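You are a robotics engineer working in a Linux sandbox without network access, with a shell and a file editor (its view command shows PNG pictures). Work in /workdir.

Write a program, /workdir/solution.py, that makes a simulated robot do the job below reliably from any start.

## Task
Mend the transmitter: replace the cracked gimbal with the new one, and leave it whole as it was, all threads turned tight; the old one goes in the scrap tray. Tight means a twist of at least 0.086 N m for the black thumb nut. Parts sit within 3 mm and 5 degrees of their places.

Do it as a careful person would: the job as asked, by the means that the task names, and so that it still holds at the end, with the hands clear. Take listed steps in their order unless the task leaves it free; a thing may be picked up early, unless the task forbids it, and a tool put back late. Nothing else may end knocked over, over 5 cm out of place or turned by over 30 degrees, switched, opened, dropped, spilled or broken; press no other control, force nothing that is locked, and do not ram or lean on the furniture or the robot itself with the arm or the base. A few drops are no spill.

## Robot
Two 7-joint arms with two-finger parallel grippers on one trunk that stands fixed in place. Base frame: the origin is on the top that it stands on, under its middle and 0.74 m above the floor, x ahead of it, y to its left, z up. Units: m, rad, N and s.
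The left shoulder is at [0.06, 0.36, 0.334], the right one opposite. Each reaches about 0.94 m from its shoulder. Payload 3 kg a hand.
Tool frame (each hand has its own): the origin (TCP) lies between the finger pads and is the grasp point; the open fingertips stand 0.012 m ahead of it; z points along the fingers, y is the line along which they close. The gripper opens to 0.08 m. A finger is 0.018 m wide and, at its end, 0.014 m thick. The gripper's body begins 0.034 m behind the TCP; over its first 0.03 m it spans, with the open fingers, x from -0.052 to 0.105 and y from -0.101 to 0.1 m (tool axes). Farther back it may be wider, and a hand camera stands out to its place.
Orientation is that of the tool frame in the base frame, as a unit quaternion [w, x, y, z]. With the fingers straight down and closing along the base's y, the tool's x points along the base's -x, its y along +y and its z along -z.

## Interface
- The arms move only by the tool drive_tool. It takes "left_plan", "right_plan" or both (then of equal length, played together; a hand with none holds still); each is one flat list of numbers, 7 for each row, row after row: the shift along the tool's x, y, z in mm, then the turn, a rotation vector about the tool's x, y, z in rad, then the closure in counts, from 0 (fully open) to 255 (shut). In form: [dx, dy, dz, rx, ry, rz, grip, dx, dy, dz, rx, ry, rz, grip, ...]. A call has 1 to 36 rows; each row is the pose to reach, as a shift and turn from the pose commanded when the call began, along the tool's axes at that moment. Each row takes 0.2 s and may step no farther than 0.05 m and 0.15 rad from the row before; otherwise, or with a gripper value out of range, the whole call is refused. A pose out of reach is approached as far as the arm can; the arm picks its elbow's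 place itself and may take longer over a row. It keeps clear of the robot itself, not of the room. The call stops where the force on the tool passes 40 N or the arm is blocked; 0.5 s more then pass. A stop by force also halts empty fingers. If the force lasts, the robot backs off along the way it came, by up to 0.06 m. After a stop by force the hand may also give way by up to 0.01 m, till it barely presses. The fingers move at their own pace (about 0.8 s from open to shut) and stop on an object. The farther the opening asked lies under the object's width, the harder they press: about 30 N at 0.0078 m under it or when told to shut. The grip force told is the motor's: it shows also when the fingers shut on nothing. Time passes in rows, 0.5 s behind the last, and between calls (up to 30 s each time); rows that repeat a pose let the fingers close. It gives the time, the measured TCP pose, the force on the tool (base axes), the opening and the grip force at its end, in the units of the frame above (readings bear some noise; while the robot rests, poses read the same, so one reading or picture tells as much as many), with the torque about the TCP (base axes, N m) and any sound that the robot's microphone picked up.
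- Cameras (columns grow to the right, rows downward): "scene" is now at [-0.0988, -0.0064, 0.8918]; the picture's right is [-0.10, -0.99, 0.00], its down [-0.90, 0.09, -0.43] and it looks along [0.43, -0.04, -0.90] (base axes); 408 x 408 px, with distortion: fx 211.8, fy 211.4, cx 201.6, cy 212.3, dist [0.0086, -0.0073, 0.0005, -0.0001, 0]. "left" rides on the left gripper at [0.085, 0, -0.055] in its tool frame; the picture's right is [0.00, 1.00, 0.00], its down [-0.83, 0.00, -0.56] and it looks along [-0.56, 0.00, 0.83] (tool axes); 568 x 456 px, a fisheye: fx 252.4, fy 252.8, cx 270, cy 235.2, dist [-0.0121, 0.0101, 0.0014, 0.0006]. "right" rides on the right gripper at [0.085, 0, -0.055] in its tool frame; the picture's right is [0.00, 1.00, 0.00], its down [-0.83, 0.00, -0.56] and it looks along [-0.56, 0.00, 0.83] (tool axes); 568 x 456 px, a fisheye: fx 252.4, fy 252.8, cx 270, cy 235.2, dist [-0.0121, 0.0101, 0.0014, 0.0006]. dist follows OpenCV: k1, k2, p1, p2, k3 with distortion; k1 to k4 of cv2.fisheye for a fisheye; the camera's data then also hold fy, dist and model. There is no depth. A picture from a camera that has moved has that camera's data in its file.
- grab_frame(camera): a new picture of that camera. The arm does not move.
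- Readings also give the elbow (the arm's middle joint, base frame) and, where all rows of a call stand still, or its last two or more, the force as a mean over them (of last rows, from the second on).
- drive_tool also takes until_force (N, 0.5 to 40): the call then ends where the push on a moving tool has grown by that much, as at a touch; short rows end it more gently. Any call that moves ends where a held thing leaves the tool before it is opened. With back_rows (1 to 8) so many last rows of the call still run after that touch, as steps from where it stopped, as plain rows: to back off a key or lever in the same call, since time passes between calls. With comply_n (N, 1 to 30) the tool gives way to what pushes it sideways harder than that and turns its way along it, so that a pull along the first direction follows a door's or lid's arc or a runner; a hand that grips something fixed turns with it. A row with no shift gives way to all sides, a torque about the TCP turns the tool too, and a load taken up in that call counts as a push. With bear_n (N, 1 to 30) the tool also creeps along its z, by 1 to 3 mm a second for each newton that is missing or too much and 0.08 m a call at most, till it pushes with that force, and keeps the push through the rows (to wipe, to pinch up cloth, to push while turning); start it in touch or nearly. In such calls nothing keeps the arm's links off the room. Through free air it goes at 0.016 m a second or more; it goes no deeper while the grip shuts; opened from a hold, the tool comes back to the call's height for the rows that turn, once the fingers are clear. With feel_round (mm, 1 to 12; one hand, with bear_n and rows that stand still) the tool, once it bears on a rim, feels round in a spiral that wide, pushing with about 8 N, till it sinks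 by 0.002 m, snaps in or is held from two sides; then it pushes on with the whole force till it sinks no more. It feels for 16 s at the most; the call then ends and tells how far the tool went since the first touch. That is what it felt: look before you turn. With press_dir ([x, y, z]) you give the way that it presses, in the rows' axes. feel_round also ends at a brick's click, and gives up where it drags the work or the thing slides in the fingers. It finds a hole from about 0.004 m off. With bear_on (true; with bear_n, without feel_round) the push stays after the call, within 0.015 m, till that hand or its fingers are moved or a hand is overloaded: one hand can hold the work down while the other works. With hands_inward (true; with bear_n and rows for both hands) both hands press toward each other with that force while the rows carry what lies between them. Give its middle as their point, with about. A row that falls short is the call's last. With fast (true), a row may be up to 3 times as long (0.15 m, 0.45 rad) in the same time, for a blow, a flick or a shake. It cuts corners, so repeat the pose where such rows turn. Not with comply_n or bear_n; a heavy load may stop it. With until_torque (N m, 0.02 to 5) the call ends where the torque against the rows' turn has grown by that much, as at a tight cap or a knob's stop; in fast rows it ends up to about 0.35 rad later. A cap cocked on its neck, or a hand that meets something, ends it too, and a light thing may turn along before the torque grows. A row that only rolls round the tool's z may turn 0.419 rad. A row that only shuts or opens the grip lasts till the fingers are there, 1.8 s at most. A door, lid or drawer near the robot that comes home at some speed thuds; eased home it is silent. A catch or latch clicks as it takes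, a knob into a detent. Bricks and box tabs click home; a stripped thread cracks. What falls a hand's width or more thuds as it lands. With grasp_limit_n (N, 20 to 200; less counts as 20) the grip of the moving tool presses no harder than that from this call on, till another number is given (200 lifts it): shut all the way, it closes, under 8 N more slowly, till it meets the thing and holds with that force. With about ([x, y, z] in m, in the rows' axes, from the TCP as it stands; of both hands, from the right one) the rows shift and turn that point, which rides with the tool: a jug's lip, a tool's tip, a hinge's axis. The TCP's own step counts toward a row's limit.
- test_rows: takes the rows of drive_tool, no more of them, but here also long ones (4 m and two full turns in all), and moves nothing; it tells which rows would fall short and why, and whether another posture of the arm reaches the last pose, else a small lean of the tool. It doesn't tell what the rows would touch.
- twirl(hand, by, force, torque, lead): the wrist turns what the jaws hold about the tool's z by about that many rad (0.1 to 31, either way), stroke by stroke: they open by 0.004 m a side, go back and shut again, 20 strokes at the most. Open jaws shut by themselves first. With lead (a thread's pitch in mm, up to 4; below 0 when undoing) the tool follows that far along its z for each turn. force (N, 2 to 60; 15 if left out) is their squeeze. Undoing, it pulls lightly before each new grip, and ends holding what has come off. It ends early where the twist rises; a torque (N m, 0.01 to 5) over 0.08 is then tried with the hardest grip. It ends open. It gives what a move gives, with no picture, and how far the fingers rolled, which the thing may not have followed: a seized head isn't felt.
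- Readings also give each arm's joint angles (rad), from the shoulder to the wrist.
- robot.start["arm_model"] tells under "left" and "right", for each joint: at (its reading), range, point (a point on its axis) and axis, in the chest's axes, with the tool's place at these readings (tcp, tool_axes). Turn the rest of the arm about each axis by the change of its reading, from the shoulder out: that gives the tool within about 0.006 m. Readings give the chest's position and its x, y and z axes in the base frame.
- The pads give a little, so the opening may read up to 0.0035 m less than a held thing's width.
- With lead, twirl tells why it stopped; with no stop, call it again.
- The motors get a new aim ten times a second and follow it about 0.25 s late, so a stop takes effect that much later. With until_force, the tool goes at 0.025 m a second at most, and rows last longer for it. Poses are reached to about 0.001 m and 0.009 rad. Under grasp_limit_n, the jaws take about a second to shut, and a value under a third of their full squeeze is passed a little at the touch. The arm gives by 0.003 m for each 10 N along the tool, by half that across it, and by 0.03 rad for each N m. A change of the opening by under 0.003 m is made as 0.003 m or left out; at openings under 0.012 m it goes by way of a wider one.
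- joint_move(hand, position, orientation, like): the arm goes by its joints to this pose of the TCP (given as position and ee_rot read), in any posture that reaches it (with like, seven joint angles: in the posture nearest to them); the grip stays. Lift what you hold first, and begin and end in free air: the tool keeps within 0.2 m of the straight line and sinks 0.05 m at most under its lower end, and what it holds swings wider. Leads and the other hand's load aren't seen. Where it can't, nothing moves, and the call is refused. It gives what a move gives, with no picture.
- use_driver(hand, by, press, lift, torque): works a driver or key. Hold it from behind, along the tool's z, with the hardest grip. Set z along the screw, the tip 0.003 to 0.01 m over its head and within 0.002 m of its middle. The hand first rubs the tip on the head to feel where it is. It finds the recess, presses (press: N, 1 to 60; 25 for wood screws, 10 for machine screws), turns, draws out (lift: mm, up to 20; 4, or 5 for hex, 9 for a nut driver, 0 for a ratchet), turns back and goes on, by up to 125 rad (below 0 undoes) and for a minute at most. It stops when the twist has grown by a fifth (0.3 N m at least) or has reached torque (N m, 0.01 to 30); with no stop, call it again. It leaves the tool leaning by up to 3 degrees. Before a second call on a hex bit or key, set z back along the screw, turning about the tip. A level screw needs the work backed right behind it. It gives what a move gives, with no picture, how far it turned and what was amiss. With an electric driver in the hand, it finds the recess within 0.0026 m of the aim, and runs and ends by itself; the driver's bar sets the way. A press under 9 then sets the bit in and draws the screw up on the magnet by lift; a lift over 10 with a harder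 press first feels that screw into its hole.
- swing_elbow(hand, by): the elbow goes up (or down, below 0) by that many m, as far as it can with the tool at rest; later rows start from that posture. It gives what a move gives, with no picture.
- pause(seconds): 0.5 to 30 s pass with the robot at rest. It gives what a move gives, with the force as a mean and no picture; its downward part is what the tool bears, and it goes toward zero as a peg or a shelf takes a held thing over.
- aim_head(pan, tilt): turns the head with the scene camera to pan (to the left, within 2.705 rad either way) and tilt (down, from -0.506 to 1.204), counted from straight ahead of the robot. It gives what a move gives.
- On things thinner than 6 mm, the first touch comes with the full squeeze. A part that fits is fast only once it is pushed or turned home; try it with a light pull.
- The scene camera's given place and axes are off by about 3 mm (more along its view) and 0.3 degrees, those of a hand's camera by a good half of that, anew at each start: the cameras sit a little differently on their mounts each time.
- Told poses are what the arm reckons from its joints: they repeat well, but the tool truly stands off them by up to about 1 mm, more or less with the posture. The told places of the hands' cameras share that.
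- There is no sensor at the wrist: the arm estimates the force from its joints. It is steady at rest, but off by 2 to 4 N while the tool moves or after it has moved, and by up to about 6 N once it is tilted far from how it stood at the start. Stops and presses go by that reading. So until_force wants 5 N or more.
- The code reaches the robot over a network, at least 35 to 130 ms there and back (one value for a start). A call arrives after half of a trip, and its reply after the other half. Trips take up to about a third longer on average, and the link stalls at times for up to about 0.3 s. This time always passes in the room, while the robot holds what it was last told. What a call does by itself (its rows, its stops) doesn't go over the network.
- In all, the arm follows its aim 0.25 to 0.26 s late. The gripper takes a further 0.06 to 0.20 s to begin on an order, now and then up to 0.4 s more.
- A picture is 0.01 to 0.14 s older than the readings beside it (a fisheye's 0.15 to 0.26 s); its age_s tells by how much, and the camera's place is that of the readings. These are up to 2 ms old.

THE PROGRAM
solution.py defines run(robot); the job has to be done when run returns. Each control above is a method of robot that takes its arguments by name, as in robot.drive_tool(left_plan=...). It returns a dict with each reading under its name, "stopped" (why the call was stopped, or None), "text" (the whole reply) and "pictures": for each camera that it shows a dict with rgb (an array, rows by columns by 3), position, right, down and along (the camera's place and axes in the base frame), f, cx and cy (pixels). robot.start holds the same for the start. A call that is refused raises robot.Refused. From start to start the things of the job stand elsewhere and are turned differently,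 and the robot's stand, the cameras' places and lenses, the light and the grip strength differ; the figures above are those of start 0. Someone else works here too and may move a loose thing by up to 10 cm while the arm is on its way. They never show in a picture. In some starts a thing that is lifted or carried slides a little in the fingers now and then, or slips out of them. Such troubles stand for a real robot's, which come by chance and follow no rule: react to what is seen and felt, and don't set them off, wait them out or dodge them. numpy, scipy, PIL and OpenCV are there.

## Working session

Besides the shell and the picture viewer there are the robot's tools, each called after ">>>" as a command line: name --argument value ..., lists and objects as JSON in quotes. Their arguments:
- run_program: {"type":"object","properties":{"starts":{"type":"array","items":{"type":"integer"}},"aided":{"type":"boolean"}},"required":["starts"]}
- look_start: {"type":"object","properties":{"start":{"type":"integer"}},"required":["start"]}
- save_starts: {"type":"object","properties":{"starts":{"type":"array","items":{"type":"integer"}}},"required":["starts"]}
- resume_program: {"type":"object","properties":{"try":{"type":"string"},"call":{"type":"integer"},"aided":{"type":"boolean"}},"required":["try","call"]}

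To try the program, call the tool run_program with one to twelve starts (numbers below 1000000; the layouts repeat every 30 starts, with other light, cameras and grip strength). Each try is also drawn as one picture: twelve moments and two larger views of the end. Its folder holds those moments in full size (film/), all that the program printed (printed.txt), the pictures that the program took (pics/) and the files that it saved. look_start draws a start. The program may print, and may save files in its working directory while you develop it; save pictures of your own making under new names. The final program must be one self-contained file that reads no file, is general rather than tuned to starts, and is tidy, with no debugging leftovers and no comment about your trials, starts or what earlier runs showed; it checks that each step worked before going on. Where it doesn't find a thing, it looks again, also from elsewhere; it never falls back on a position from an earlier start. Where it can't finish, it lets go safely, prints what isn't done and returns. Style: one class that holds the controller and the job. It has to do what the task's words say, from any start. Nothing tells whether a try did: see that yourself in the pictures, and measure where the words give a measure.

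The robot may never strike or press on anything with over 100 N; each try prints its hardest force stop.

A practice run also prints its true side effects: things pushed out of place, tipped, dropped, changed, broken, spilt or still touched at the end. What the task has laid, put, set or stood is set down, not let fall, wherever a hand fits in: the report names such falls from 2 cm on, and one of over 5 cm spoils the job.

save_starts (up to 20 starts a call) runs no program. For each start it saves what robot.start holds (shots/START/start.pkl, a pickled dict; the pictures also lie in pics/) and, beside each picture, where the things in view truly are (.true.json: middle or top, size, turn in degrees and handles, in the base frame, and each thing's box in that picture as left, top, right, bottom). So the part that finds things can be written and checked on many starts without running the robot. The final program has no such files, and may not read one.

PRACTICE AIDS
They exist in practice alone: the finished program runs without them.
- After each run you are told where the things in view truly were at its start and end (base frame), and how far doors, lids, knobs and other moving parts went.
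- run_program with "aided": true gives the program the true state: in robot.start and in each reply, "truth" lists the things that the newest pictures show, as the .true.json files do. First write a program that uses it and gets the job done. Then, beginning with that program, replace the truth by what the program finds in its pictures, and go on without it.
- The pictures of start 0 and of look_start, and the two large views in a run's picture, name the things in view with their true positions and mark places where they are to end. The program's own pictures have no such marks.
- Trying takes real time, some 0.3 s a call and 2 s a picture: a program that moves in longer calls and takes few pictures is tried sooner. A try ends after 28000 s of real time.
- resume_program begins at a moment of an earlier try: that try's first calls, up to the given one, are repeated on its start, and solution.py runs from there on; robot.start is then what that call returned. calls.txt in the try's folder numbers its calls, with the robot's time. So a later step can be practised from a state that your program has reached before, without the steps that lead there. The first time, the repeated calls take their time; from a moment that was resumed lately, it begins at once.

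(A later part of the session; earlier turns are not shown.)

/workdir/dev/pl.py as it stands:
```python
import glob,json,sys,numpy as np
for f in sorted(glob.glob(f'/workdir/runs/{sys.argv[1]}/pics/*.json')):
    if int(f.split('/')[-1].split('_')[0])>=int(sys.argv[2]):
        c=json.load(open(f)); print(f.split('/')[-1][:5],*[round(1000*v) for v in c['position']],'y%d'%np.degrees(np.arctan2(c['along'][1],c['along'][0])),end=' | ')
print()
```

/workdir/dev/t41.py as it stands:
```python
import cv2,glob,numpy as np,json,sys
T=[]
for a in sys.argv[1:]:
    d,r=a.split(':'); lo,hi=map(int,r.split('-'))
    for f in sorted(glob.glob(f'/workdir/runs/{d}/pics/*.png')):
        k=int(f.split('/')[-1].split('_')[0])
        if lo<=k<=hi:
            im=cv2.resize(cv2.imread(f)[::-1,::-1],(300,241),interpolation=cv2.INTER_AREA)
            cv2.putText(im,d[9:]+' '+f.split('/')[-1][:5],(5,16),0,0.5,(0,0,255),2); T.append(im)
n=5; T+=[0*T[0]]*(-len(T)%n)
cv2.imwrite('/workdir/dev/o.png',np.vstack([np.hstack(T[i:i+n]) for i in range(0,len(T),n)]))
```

```bash
cd /workdir/dev && for s in 388 366 373; do echo "== $s"; python pl.py 030_start$s 0; done; echo == 371; python pl.py 030_start371 330; echo == 377; python pl.py 030_start377 300; python t41.py 030_start388:0-175
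```

```text
== 388
000_l 383 517 387 y0 | 000_r 584 -45 364 y0 | 000_s 108 948 645 y-67 | 009_r 204 61 336 y0 | 013_r 230 182 335 y0 | 017_r 204 182 182 y0 | 020_r 228 180 334 y0 | 027_r 140 128 152 y-8 | 055_r 141 128 143 y-8 | 059_r 311 35 103 y0 | 061_r 311 35 103 y0 | 067_r 229 180 336 y0 | 072_r 298 41 181 y0 | 076_r 300 42 108 y0 | 085_r 312 37 97 y0 | 093_r 311 37 180 y0 | 097_r 228 181 335 y0 | 137_r 216 162 151 y85 | 177_r 216 161 142 y85 | 180_r 311 90 112 y0 | 183_r 312 91 97 y0 | 191_r 312 89 181 y0 | 194_r 228 182 334 y0 | 199_r 174 181 180 y0 | 203_r 175 180 150 y0 | 211_r 200 376 138 y0 | 215_r 199 375 114 y0 | 222_r 199 376 180 y0 | 225_r 228 181 335 y0 | 230_r 189 181 180 y0 | 234_r 189 180 146 y0 | 242_r 312 299 114 y0 | 245_r 311 300 99 y0 | 253_r 310 299 180 y0 | 256_r 228 181 334 y0 | 260_r 280 143 182 y95 | 264_r 280 142 132 y93 | 272_r 333 -143 137 y89 | 275_r 335 -145 118 y90 | 283_r 335 -144 182 y89 | 286_r 229 182 335 y0 | 292_r 276 143 181 y90 | 295_r 170 -106 177 y53 | 299_r 171 -102 126 y53 | 307_r 276 142 132 y90 | 310_r 276 145 120 y89 | 317_r 276 146 107 y89 | 321_r 276 146 178 y89 | 323_r 276 146 178 y89 | 326_r 230 182 336 y0 | 330_r 191 182 180 y0 | 333_r 312 299 180 y1 | 337_r 313 300 112 y0 | 345_r 191 182 166 y0 | 348_r 190 180 134 y0 | 354_r 190 181 119 y0 | 359_r 189 180 175 y0 | 361_r 189 180 175 y0 | 364_r 227 182 335 y0 | 368_r 176 181 180 y0 | 371_r 200 375 183 y0 | 374_r 200 375 126 y0 | 383_r 175 179 180 y1 | 386_r 174 180 138 y0 | 392_r 175 182 122 y0 | 396_r 175 181 176 y0 | 399_r 228 182 336 y0 | 403_r 308 37 180 y0 | 407_r 311 37 109 y0 | 416_r 139 116 144 y0 | 423_r 139 115 127 y0 | 445_r 248 32 180 y105 | 448_r 229 182 336 y0 | 452_r 310 90 180 y0 | 456_r 311 90 108 y0 | 498_r 216 162 160 y84 | 501_r 215 163 142 y84 |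 508_r 217 163 131 y84 | 511_r 216 161 126 y84 | 545_r 240 163 180 y100 | 548_r 228 182 335 y0 | 
== 366
000_l 364 324 414 y0 | 000_r 452 -161 370 y0 | 000_s -143 -376 834 y56 | 008_r 206 62 338 y0 | 012_r 182 31 335 y0 | 016_r 156 30 181 y0 | 019_r 181 30 335 y0 | 026_r 94 -21 152 y-9 | 056_r 92 -21 143 y-10 | 060_r 265 -115 102 y0 | 068_r 263 -116 180 y0 | 072_r 179 28 335 y0 | 090_r 92 103 151 y-4 | 122_r 91 103 142 y-3 | 125_r 262 -61 113 y0 | 129_r 262 -60 97 y0 | 136_r 262 -59 180 y0 | 140_r 181 31 336 y0 | 145_r 127 31 180 y0 | 148_r 127 32 150 y0 | 157_r 207 227 134 y0 | 160_r 205 228 115 y0 | 168_r 205 227 180 y0 | 172_r 180 30 335 y0 | 178_r 141 30 178 y0 | 181_r 142 32 145 y0 | 190_r 269 62 114 y0 | 193_r 269 62 102 y-1 | 200_r 269 62 181 y0 | 203_r 179 30 336 y0 | 211_l 180 29 336 y0 | 215_l 226 161 179 y-89 | 219_l 229 162 129 y-91 | 227_l 286 -124 137 y-90 | 231_l 287 -124 125 y-90 | 238_l 287 -124 180 y-91 | 241_l 180 31 334 y0 | 249_r 180 31 337 y0 | 260_r 115 130 181 y38 | 264_r 182 30 335 y0 | 284_r 250 189 181 y128 | 287_r 248 183 126 y126 | 296_r 208 -92 136 y0 | 299_r 207 -91 113 y0 | 307_r 182 30 336 y0 | 313_r 144 76 181 y0 | 317_r 293 -180 180 y90 | 320_r 291 -178 126 y90 | 328_r 144 76 128 y0 | 331_r 144 76 119 y0 | 338_r 145 76 104 y0 | 342_r 145 76 177 y0 | 344_r 145 76 177 y0 | 347_r 180 30 336 y0 | 351_r 314 30 181 y-179 | 355_r 421 60 198 y177 | 358_r 437 61 112 y179 | 366_r 313 31 166 y179 | 369_r 312 31 134 y179 | 376_r 314 32 118 y179 | 380_r 314 31 175 y-179 | 382_r 314 31 175 y-179 | 385_r 179 30 335 y0 | 389_r 128 29 180 y0 | 392_r 206 227 179 y0 | 395_r 205 228 126 y0 | 404_r 129 31 182 y0 | 407_r 126 30 138 y0 | 413_r 127 31 122 y0 | 417_r 126 31 176 y0 | 421_r 179 30 336 y0 | 425_r 263 -117 180 y0 | 428_r 264 -116 110 y0 | 437_r 90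 -36 144 y0 | 443_r 91 -36 127 y0 | 465_r 199 -119 180 y105 | 469_r 180 30 335 y0 | 474_r 263 -62 181 y0 | 477_r 263 -61 110 y0 | 497_r 92 95 145 y0 | 504_r 92 97 133 y0 | 507_r 90 97 128 y0 | 533_r 135 23 180 y60 | 536_r 180 30 336 y0 | 
== 373
000_l 367 472 407 y0 | 000_r 532 -84 324 y0 | 000_s -97 19 896 y16 | 009_r 205 59 335 y0 | 013_r 179 129 336 y0 | 017_r 154 129 179 y0 | 020_r 179 129 335 y0 | 027_r 91 71 150 y-5 | 060_r 90 70 143 y-4 | 064_r 261 -18 101 y0 | 072_r 260 -16 180 y0 | 076_r 180 127 337 y0 | 113_r 143 116 151 y67 | 154_r 145 115 142 y68 | 157_r 259 38 116 y0 | 160_r 258 38 96 y0 | 168_r 259 37 179 y0 | 171_r 180 130 337 y0 | 176_r 125 130 180 y0 | 180_r 126 130 150 y0 | 188_r 199 328 132 y0 | 192_r 198 327 114 y0 | 199_r 198 326 180 y0 | 202_r 179 130 336 y0 | 208_r 141 129 181 y-1 | 211_r 141 130 147 y0 | 219_r 267 162 116 y0 | 223_r 267 162 99 y0 | 230_r 265 162 180 y0 | 233_r 178 129 335 y0 | 238_r 229 93 184 y94 | 241_r 227 90 132 y89 | 250_r 284 -196 138 y89 | 253_r 286 -195 120 y90 | 260_r 285 -194 182 y89 | 265_r 179 129 336 y0 | 269_r 227 90 180 y89 | 272_r 136 -124 179 y77 | 275_r 136 -122 126 y77 | 284_r 227 90 132 y89 | 287_r 228 92 121 y89 | 293_r 227 92 104 y89 | 298_r 227 92 176 y89 | 300_r 227 92 176 y89 | 303_r 180 130 336 y0 | 307_r 143 130 180 y0 | 310_r 267 161 181 y1 | 313_r 268 163 112 y-1 | 322_r 144 129 169 y0 | 325_r 141 129 134 y0 | 331_r 142 130 118 y0 | 336_r 140 130 173 y0 | 338_r 140 130 173 y0 | 341_r 180 128 335 y0 | 345_r 125 129 181 y0 | 348_r 200 326 180 y0 | 351_r 199 328 126 y0 | 360_r 126 130 183 y0 | 363_r 125 130 138 y0 | 369_r 126 130 122 y0 | 373_r 126 129 175 y0 | 376_r 180 130 336 y0 | 380_r 258 -18 181 y0 | 384_r 260 -17 109 y0 | 393_r 88 62 144 y0 | 399_r 90 64 126 y0 | 421_r 199 -19 180 y106 | 424_r 179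 128 335 y0 | 428_r 259 37 181 y0 | 432_r 261 38 108 y0 | 471_r 144 117 160 y68 | 474_r 144 116 142 y68 | 480_r 144 116 126 y68 | 513_r 228 128 180 y128 | 517_r 179 128 336 y0 | 
== 371
335_r 177 79 182 y0 | 338_r 178 80 139 y0 | 344_r 178 80 122 y0 | 349_r 178 79 175 y0 | 352_r 230 80 335 y0 | 356_r 317 -64 181 y0 | 359_r 316 -64 109 y0 | 368_r 143 15 143 y0 | 375_r 141 14 126 y0 | 397_r 251 -68 179 y106 | 400_r 232 80 336 y0 | 404_r 314 -11 180 y0 | 407_r 315 -11 109 y0 | 411_r 231 80 335 y0 | 415_r 324 32 180 y29 | 418_r 325 31 109 y30 | 428_r 141 146 143 y0 | 434_r 141 146 127 y0 | 455_r 263 68 180 y115 | 460_r 231 80 336 y0 | 
== 377
300_r 229 79 335 y0 | 304_r 177 78 181 y0 | 307_r 201 274 181 y0 | 310_r 200 275 126 y0 | 319_r 177 78 182 y0 | 322_r 177 77 138 y0 | 328_r 177 78 121 y0 | 333_r 176 78 176 y0 | 336_r 229 78 336 y0 | 340_r 314 -65 181 y0 | 343_r 315 -65 108 y0 | 353_r 142 12 145 y0 | 359_r 141 13 131 y0 | 362_r 139 11 127 y0 | 384_r 246 -71 179 y103 | 387_r 231 79 336 y0 | 391_r 315 -12 180 y0 | 395_r 315 -11 108 y0 | 404_r 142 144 144 y0 | 410_r 141 145 127 y0 | 432_r 246 62 180 y103 | 435_r 231 78 336 y0 | 
```

View /workdir/dev/o.png

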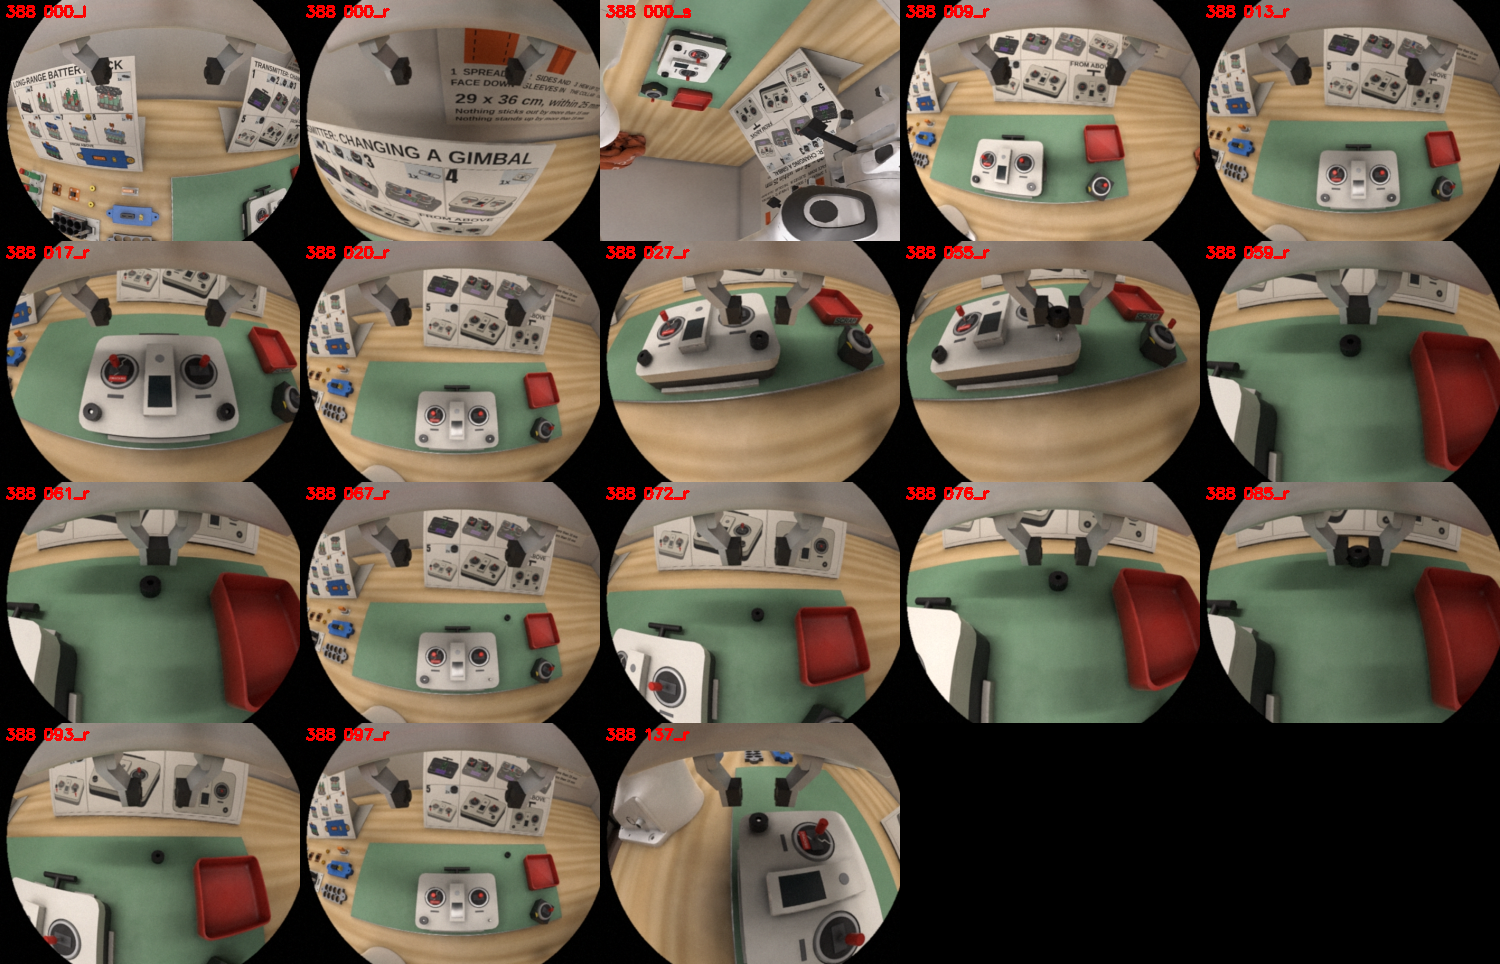

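```bash
cd /workdir && sed -n 54,64p runs/030_start388/calls.txt | cut -c1-420; ls runs/030_start388; grep -n "def " solution.py; cd dev; python t41.py 030_start371:352-460
```

```text
54 116.4 s drive_tool
55 117.4 s pause
56 117.5 s grab_frame
57 121.5 s drive_tool
58 122.5 s pause
59 122.5 s grab_frame
60 123.7 s drive_tool
61 125.1 s drive_tool
62 125.8 s drive_tool
63 127.0 s drive_tool
64 128.3 s drive_tool
calls.txt
film
film.png
pics
printed.txt
solution.py
22:def pose(x=0.0, y=0.0, z=0.0, yaw=0.0, lean=(0.0, 0.0)):
30:def apply(place, points):
34:def wrap(angle, period=360):
38:def yaw_of(place):
42:def lean_of(place):
46:def upright(place, z=None):
51:def apart(a, b):
55:def room_round(place, blocks, points):
79:def edges(points, along, colour, wall):
84:def line(a, b, colour, wall=0, step=3.0):
90:def polygon(corners, z, colour, wall=0, step=3.0):
95:def box(x, y, z, half, colour, wall=0, step=3.0, rounding=0):
100:def disc(x, y, z, radius, colour, wall=0, count=32):
106:def pad(side):
155:def project(view, points):
164:def sample(image, pixels):
169:def cover(view, points):
174:def plan_view(view, middle, z, half, cell):
182:def outline(view, model, places):
194:def contrast(view, model, pixels, across):
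200:def fit(view, model, guess, slack, spans=(6, 4, 2.5, 2)):
228:def best_fit(view, model, guesses, slack, count=3):
237:def patches(view, colour, radius, middle, half, z, count):
250:def detect(view, kind, middle, half, levels):
269:def sight(view, kind, place):
274:def is_cracked(view, place):
298:def raised(hand):
306:    def __init__(self, robot):
326:    def add_part(self, name, kind, seat=None, spot=None):
333:    def call(self, control, **arguments):
338:    def hand(self):
343:    def gap(self):
346:    def grips(self, part):
349:    def easy_yaw(self, place):
354:    def wrist_turn(self, place):
359:    def route(self, targets, step, turn=7.5):
369:    def plan(self, poses, openings=None):
377:    def can_reach(self, *targets):
382:    def move(self, *targets, step=45, settle=0, **options):
392:    def ease(self, target, force=10, step=4.5):
402:    def travel(self, target):
410:    def set_jaws(self, opening):
414:    def swing(self, target, shoulder):
428:    def rest(self):
437:    def use_arm(self, side):
445:    def strain(side, *places):
452:    def view_of(self, picture):
472:    def look(self):
477:    def seat_of(self, part):
480:    def board_middle(self):
483:    def floor_under(self, place):
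491:    def could_be(self, view, part, place):
504:    def track(self, view, part):
516:    def locate(self, view, part):
531:    def note(self, part, place):
540:    def survey(self, *wanted):
557:    def check_hold(self):
579:    def obstacles(self, part):
585:    def clearance(self, hand, part):
592:    def usable_grips(self, part, source, goal=None):
611:    def bare_board(self, part, cell):
625:    def free_spot(self, part, grips, sides, tried=()):
648:    def spot_aside(self, part):
654:    def stopover(self, part, goal):
668:    def take(self, part, grip):
681:    def lift(self, part, grip):
688:    def let_go(self, part=None):
697:    def give_up_hold(self):
705:    def carry(self, goal):
718:    def lower(self, goal, guide):
733:    def set_down(self, goal, guide=None):
742:    def insert(self, goal, guide=None):
756:    def set_held_aside(self):
767:    def fetch(self, part, goal, preview=False):
788:    def lies_at(self, part, goal, within):
795:    def stroke_at(self, place):
805:    def spin(self, nut, turn, stroke):
823:    def reach_nut(self, nut, yaw):
825:        def target(height=0):
832:    def tighten(self, nut, stroke):
842:    def attempts(self, *wanted):
851:    def inspect(self):
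870:    def unscrew(self, nut):
887:    def set_aside(self, part):
894:    def scrap(self, part):
896:        def goal():
905:    def refit(self, part):
917:    def screw_on(self, nut):
919:        def goal():
937:    def run(self):
959:def run(robot):
```

View /workdir/dev/o.png

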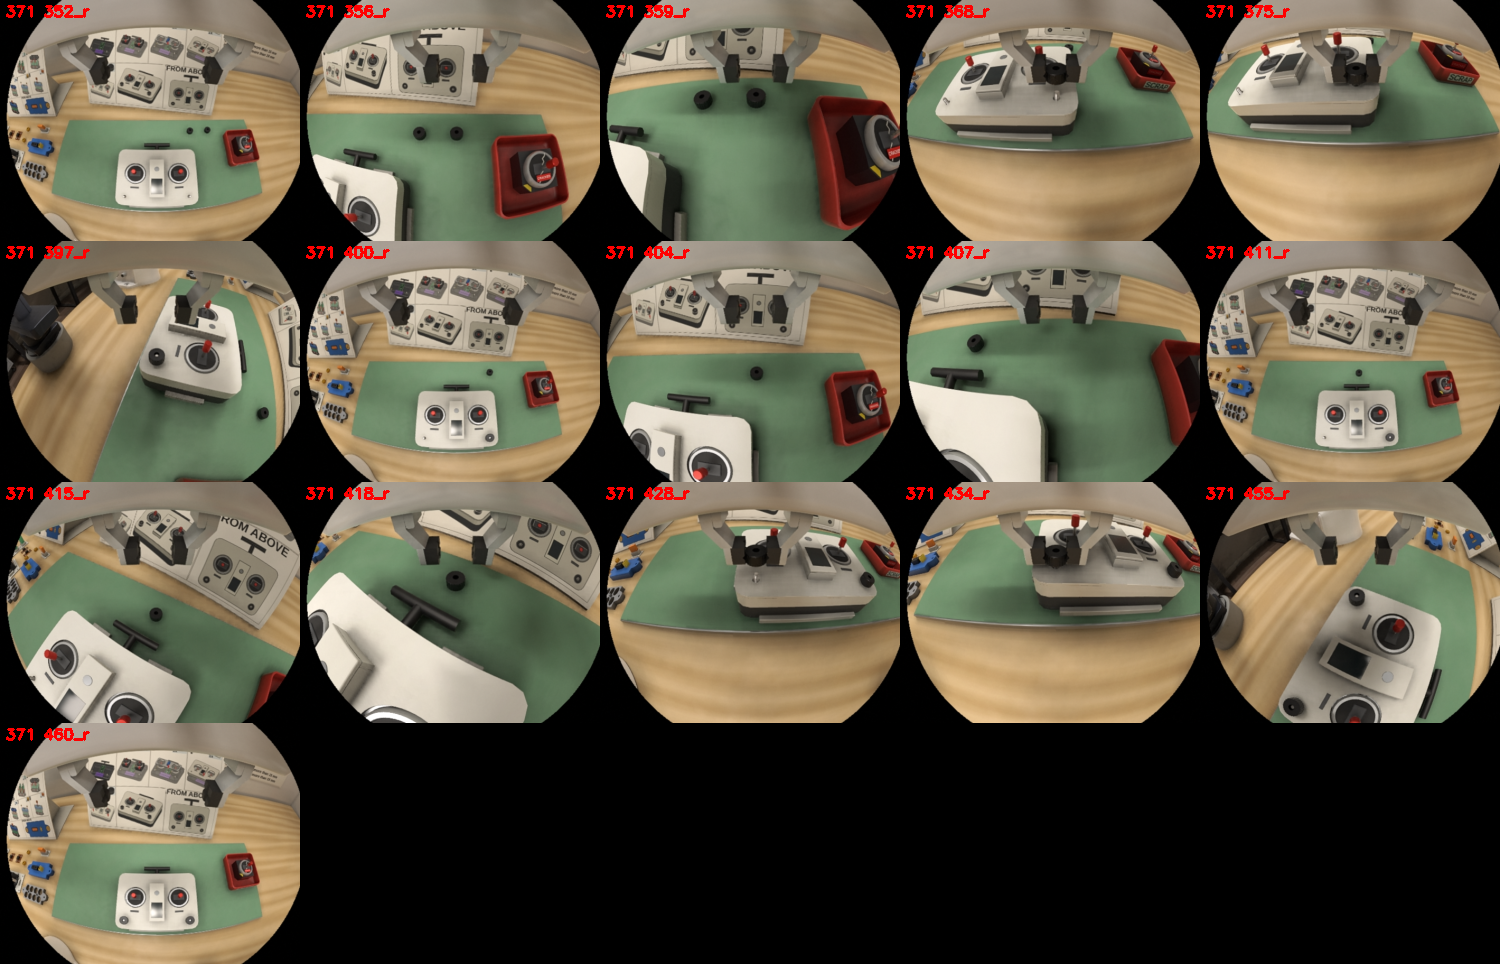

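```bash
cd /workdir && sed -n 705,741p solution.py; sed -n 832,841p solution.py; sed -n 937,960p solution.py; cmp solution.py runs/030_start388/solution.py && echo "solution.py is the file that ran"; cd dev; python t41.py 030_start366:56-68 030_start366:497-533 030_start388:498-545 030_start373:471-513 030_start377:353-384
```

```text
    def carry(self, goal):
        """Take the held part over its goal, passing low above the things on the way so that it can't fall far."""
        part, things, (x, y) = self.held, self.obstacles(self.held), self.held.kind.half
        poses = [self.hand(), *self.route([pose(z=HOVER) @ goal @ self.grip], 20)]
        for hand in poses:
            while min(room_round(hand @ inv(self.grip), [(-x, x, -y, y, 0)], things),
                      self.clearance(hand, part)) < 12:
                hand[2, 3] += 4
        heights = maximum_filter1d([hand[2, 3] for hand in poses], 3)
        for index, hand in enumerate(poses):
            hand[2, 3] = min(max(heights[:index + 1]), max(heights[index:]))
        return self.move(poses[0], *poses, step=22, settle=1)

    def lower(self, goal, guide):
        """Carry the held part to its goal till it touches, watching it and the thing that guides it there."""
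        view = self.carry(goal()) and self.check_hold()
        if not view or (guide and not self.track(view, guide)):
            return False
        if self.held.pose[2, 3] - goal()[2, 3] > HOVER + 5:
            if not (self.ease(pose(z=HOVER) @ goal() @ self.grip) and self.check_hold()):
                return False
        target = goal() @ self.grip
        self.move(pose(z=self.hand()[2, 3] - target[2, 3]) @ target)
        if self.ease(pose(z=2) @ target, 7, step=2):
            self.move(pose(z=-4) @ target, step=1.5, until_force=6)
        self.held.pose = self.hand() @ inv(self.grip)
        return self.grips(self.held)

    def set_down(self, goal, guide=None):
        """Set the held part down at its goal. Where something is in the way, it stays in the hand."""
        part = self.held
        if not self.lower(goal, guide) or part.pose[2, 3] - goal()[2, 3] > 5:
            return False
        part.pose = upright(part.pose, goal()[2, 3])
        self.let_go(part)
        return True

    def tighten(self, nut, stroke):
        """Turn a nut that is nearly home till it takes the full twist. Returns whether it did."""
        for _ in range(3):
            if "rose to the torque" in self.call("twirl", hand=self.side, by=12, lead=PITCH, force=25, torque=TIGHT):
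                return True
            self.move(pose(*apply(self.seat_of(nut), NUT.grasp), stroke[1]))
        return False

    # The steps of the job

    def run(self):
        """Do the steps in order, tell what is left undone, and end with the hands clear."""
        steps = [("find the parts", self.inspect),
                 *((f"take off the {nut.name}", self.unscrew, nut) for nut in self.nuts),
                 *((f"take off the {part.name}", self.set_aside, part) for part in (self.shell, self.clamp)),
                 ("put the cracked gimbal in the scrap tray", self.scrap, self.old),
                 *((f"fit the {part.name}", self.refit, part) for part in (self.new, self.clamp, self.shell)),
                 *((f"tighten the {nut.name}", self.screw_on, nut) for nut in self.nuts),
                 ("see that the cracked gimbal is still in the scrap tray", self.scrap, self.old)]
        try:
            while steps:
                _, action, *arguments = steps[0]
                action(*arguments)
                steps.pop(0)
            print("The transmitter is mended and the cracked gimbal is in the scrap tray.")
        except (RuntimeError, self.robot.Refused) as trouble:
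            print(f"Stopped, because {trouble}. Not done: {'; '.join(step[0] for step in steps)}.")
            if self.held:
                self.give_up_hold()
        self.rest()


def run(robot):
    TransmitterRepair(robot).run()
solution.py is the file that ran
```

View /workdir/dev/o.png

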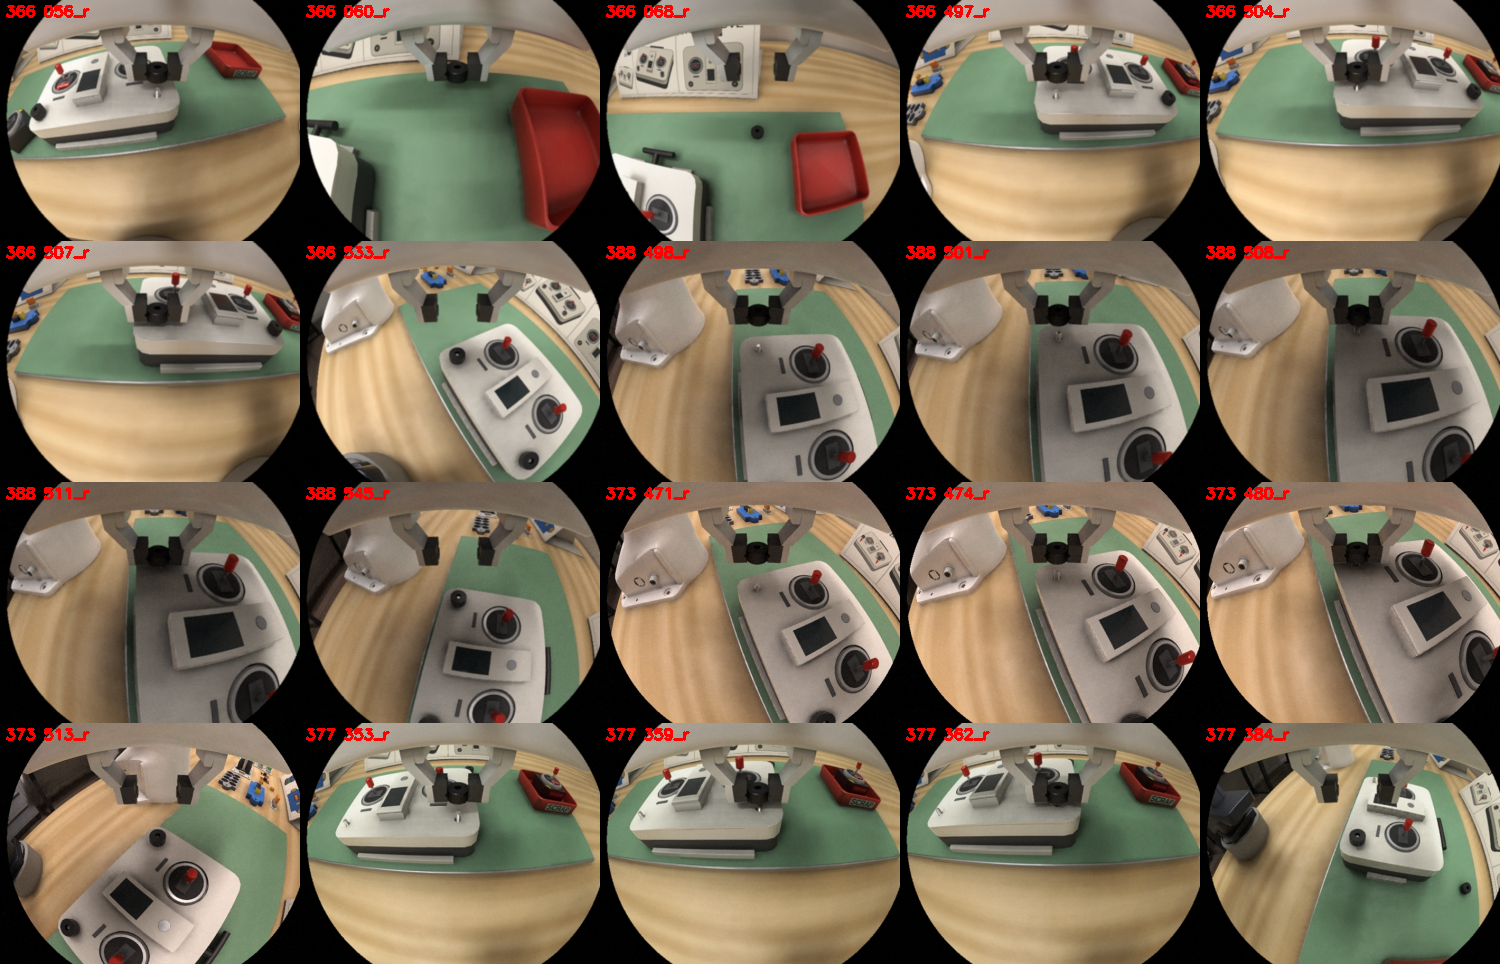

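```bash
cd /workdir && sed -n 1,20p solution.py; grep -n "HOVER *[,=]\|TIGHT" solution.py | head; grep -n "open(\|truth\|imwrite\|pickle" solution.py; python -c "import ast;ast.parse(open('solution.py').read());print('parses')"
```

```text
"""Replace the cracked gimbal of a transmitter and put the old one in the scrap tray.

Lengths are in mm and angles in degrees. A pose is a 4x4 matrix in the base frame.
A part's origin is the middle of its foot, with x toward the antenna when it is fitted.
A hand's origin is its TCP; unturned, its fingers point down, close along y, and its
camera is on the -x side. Parts are found by fitting their edges to the hand cameras.
"""
from itertools import islice, product
from types import SimpleNamespace as Record

import cv2
import numpy as np
from numpy.linalg import inv, norm
from scipy.ndimage import maximum_filter1d
from scipy.spatial.transform import Rotation

# ------------------------------------------------------------------------ geometry

UP = np.array([0.0, 0.0, 1.0])

291:HOVER, SAFE_HEIGHT, SURVEY_HEIGHT, FREE_HEIGHT = 16, 125, 280, 340
295:TIGHT = 0.19  # N m; leaves a margin over the 0.086 asked for, as the arm only estimates the twist
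835:            if "rose to the torque" in self.call("twirl", hand=self.side, by=12, lead=PITCH, force=25, torque=TIGHT):
parses
```

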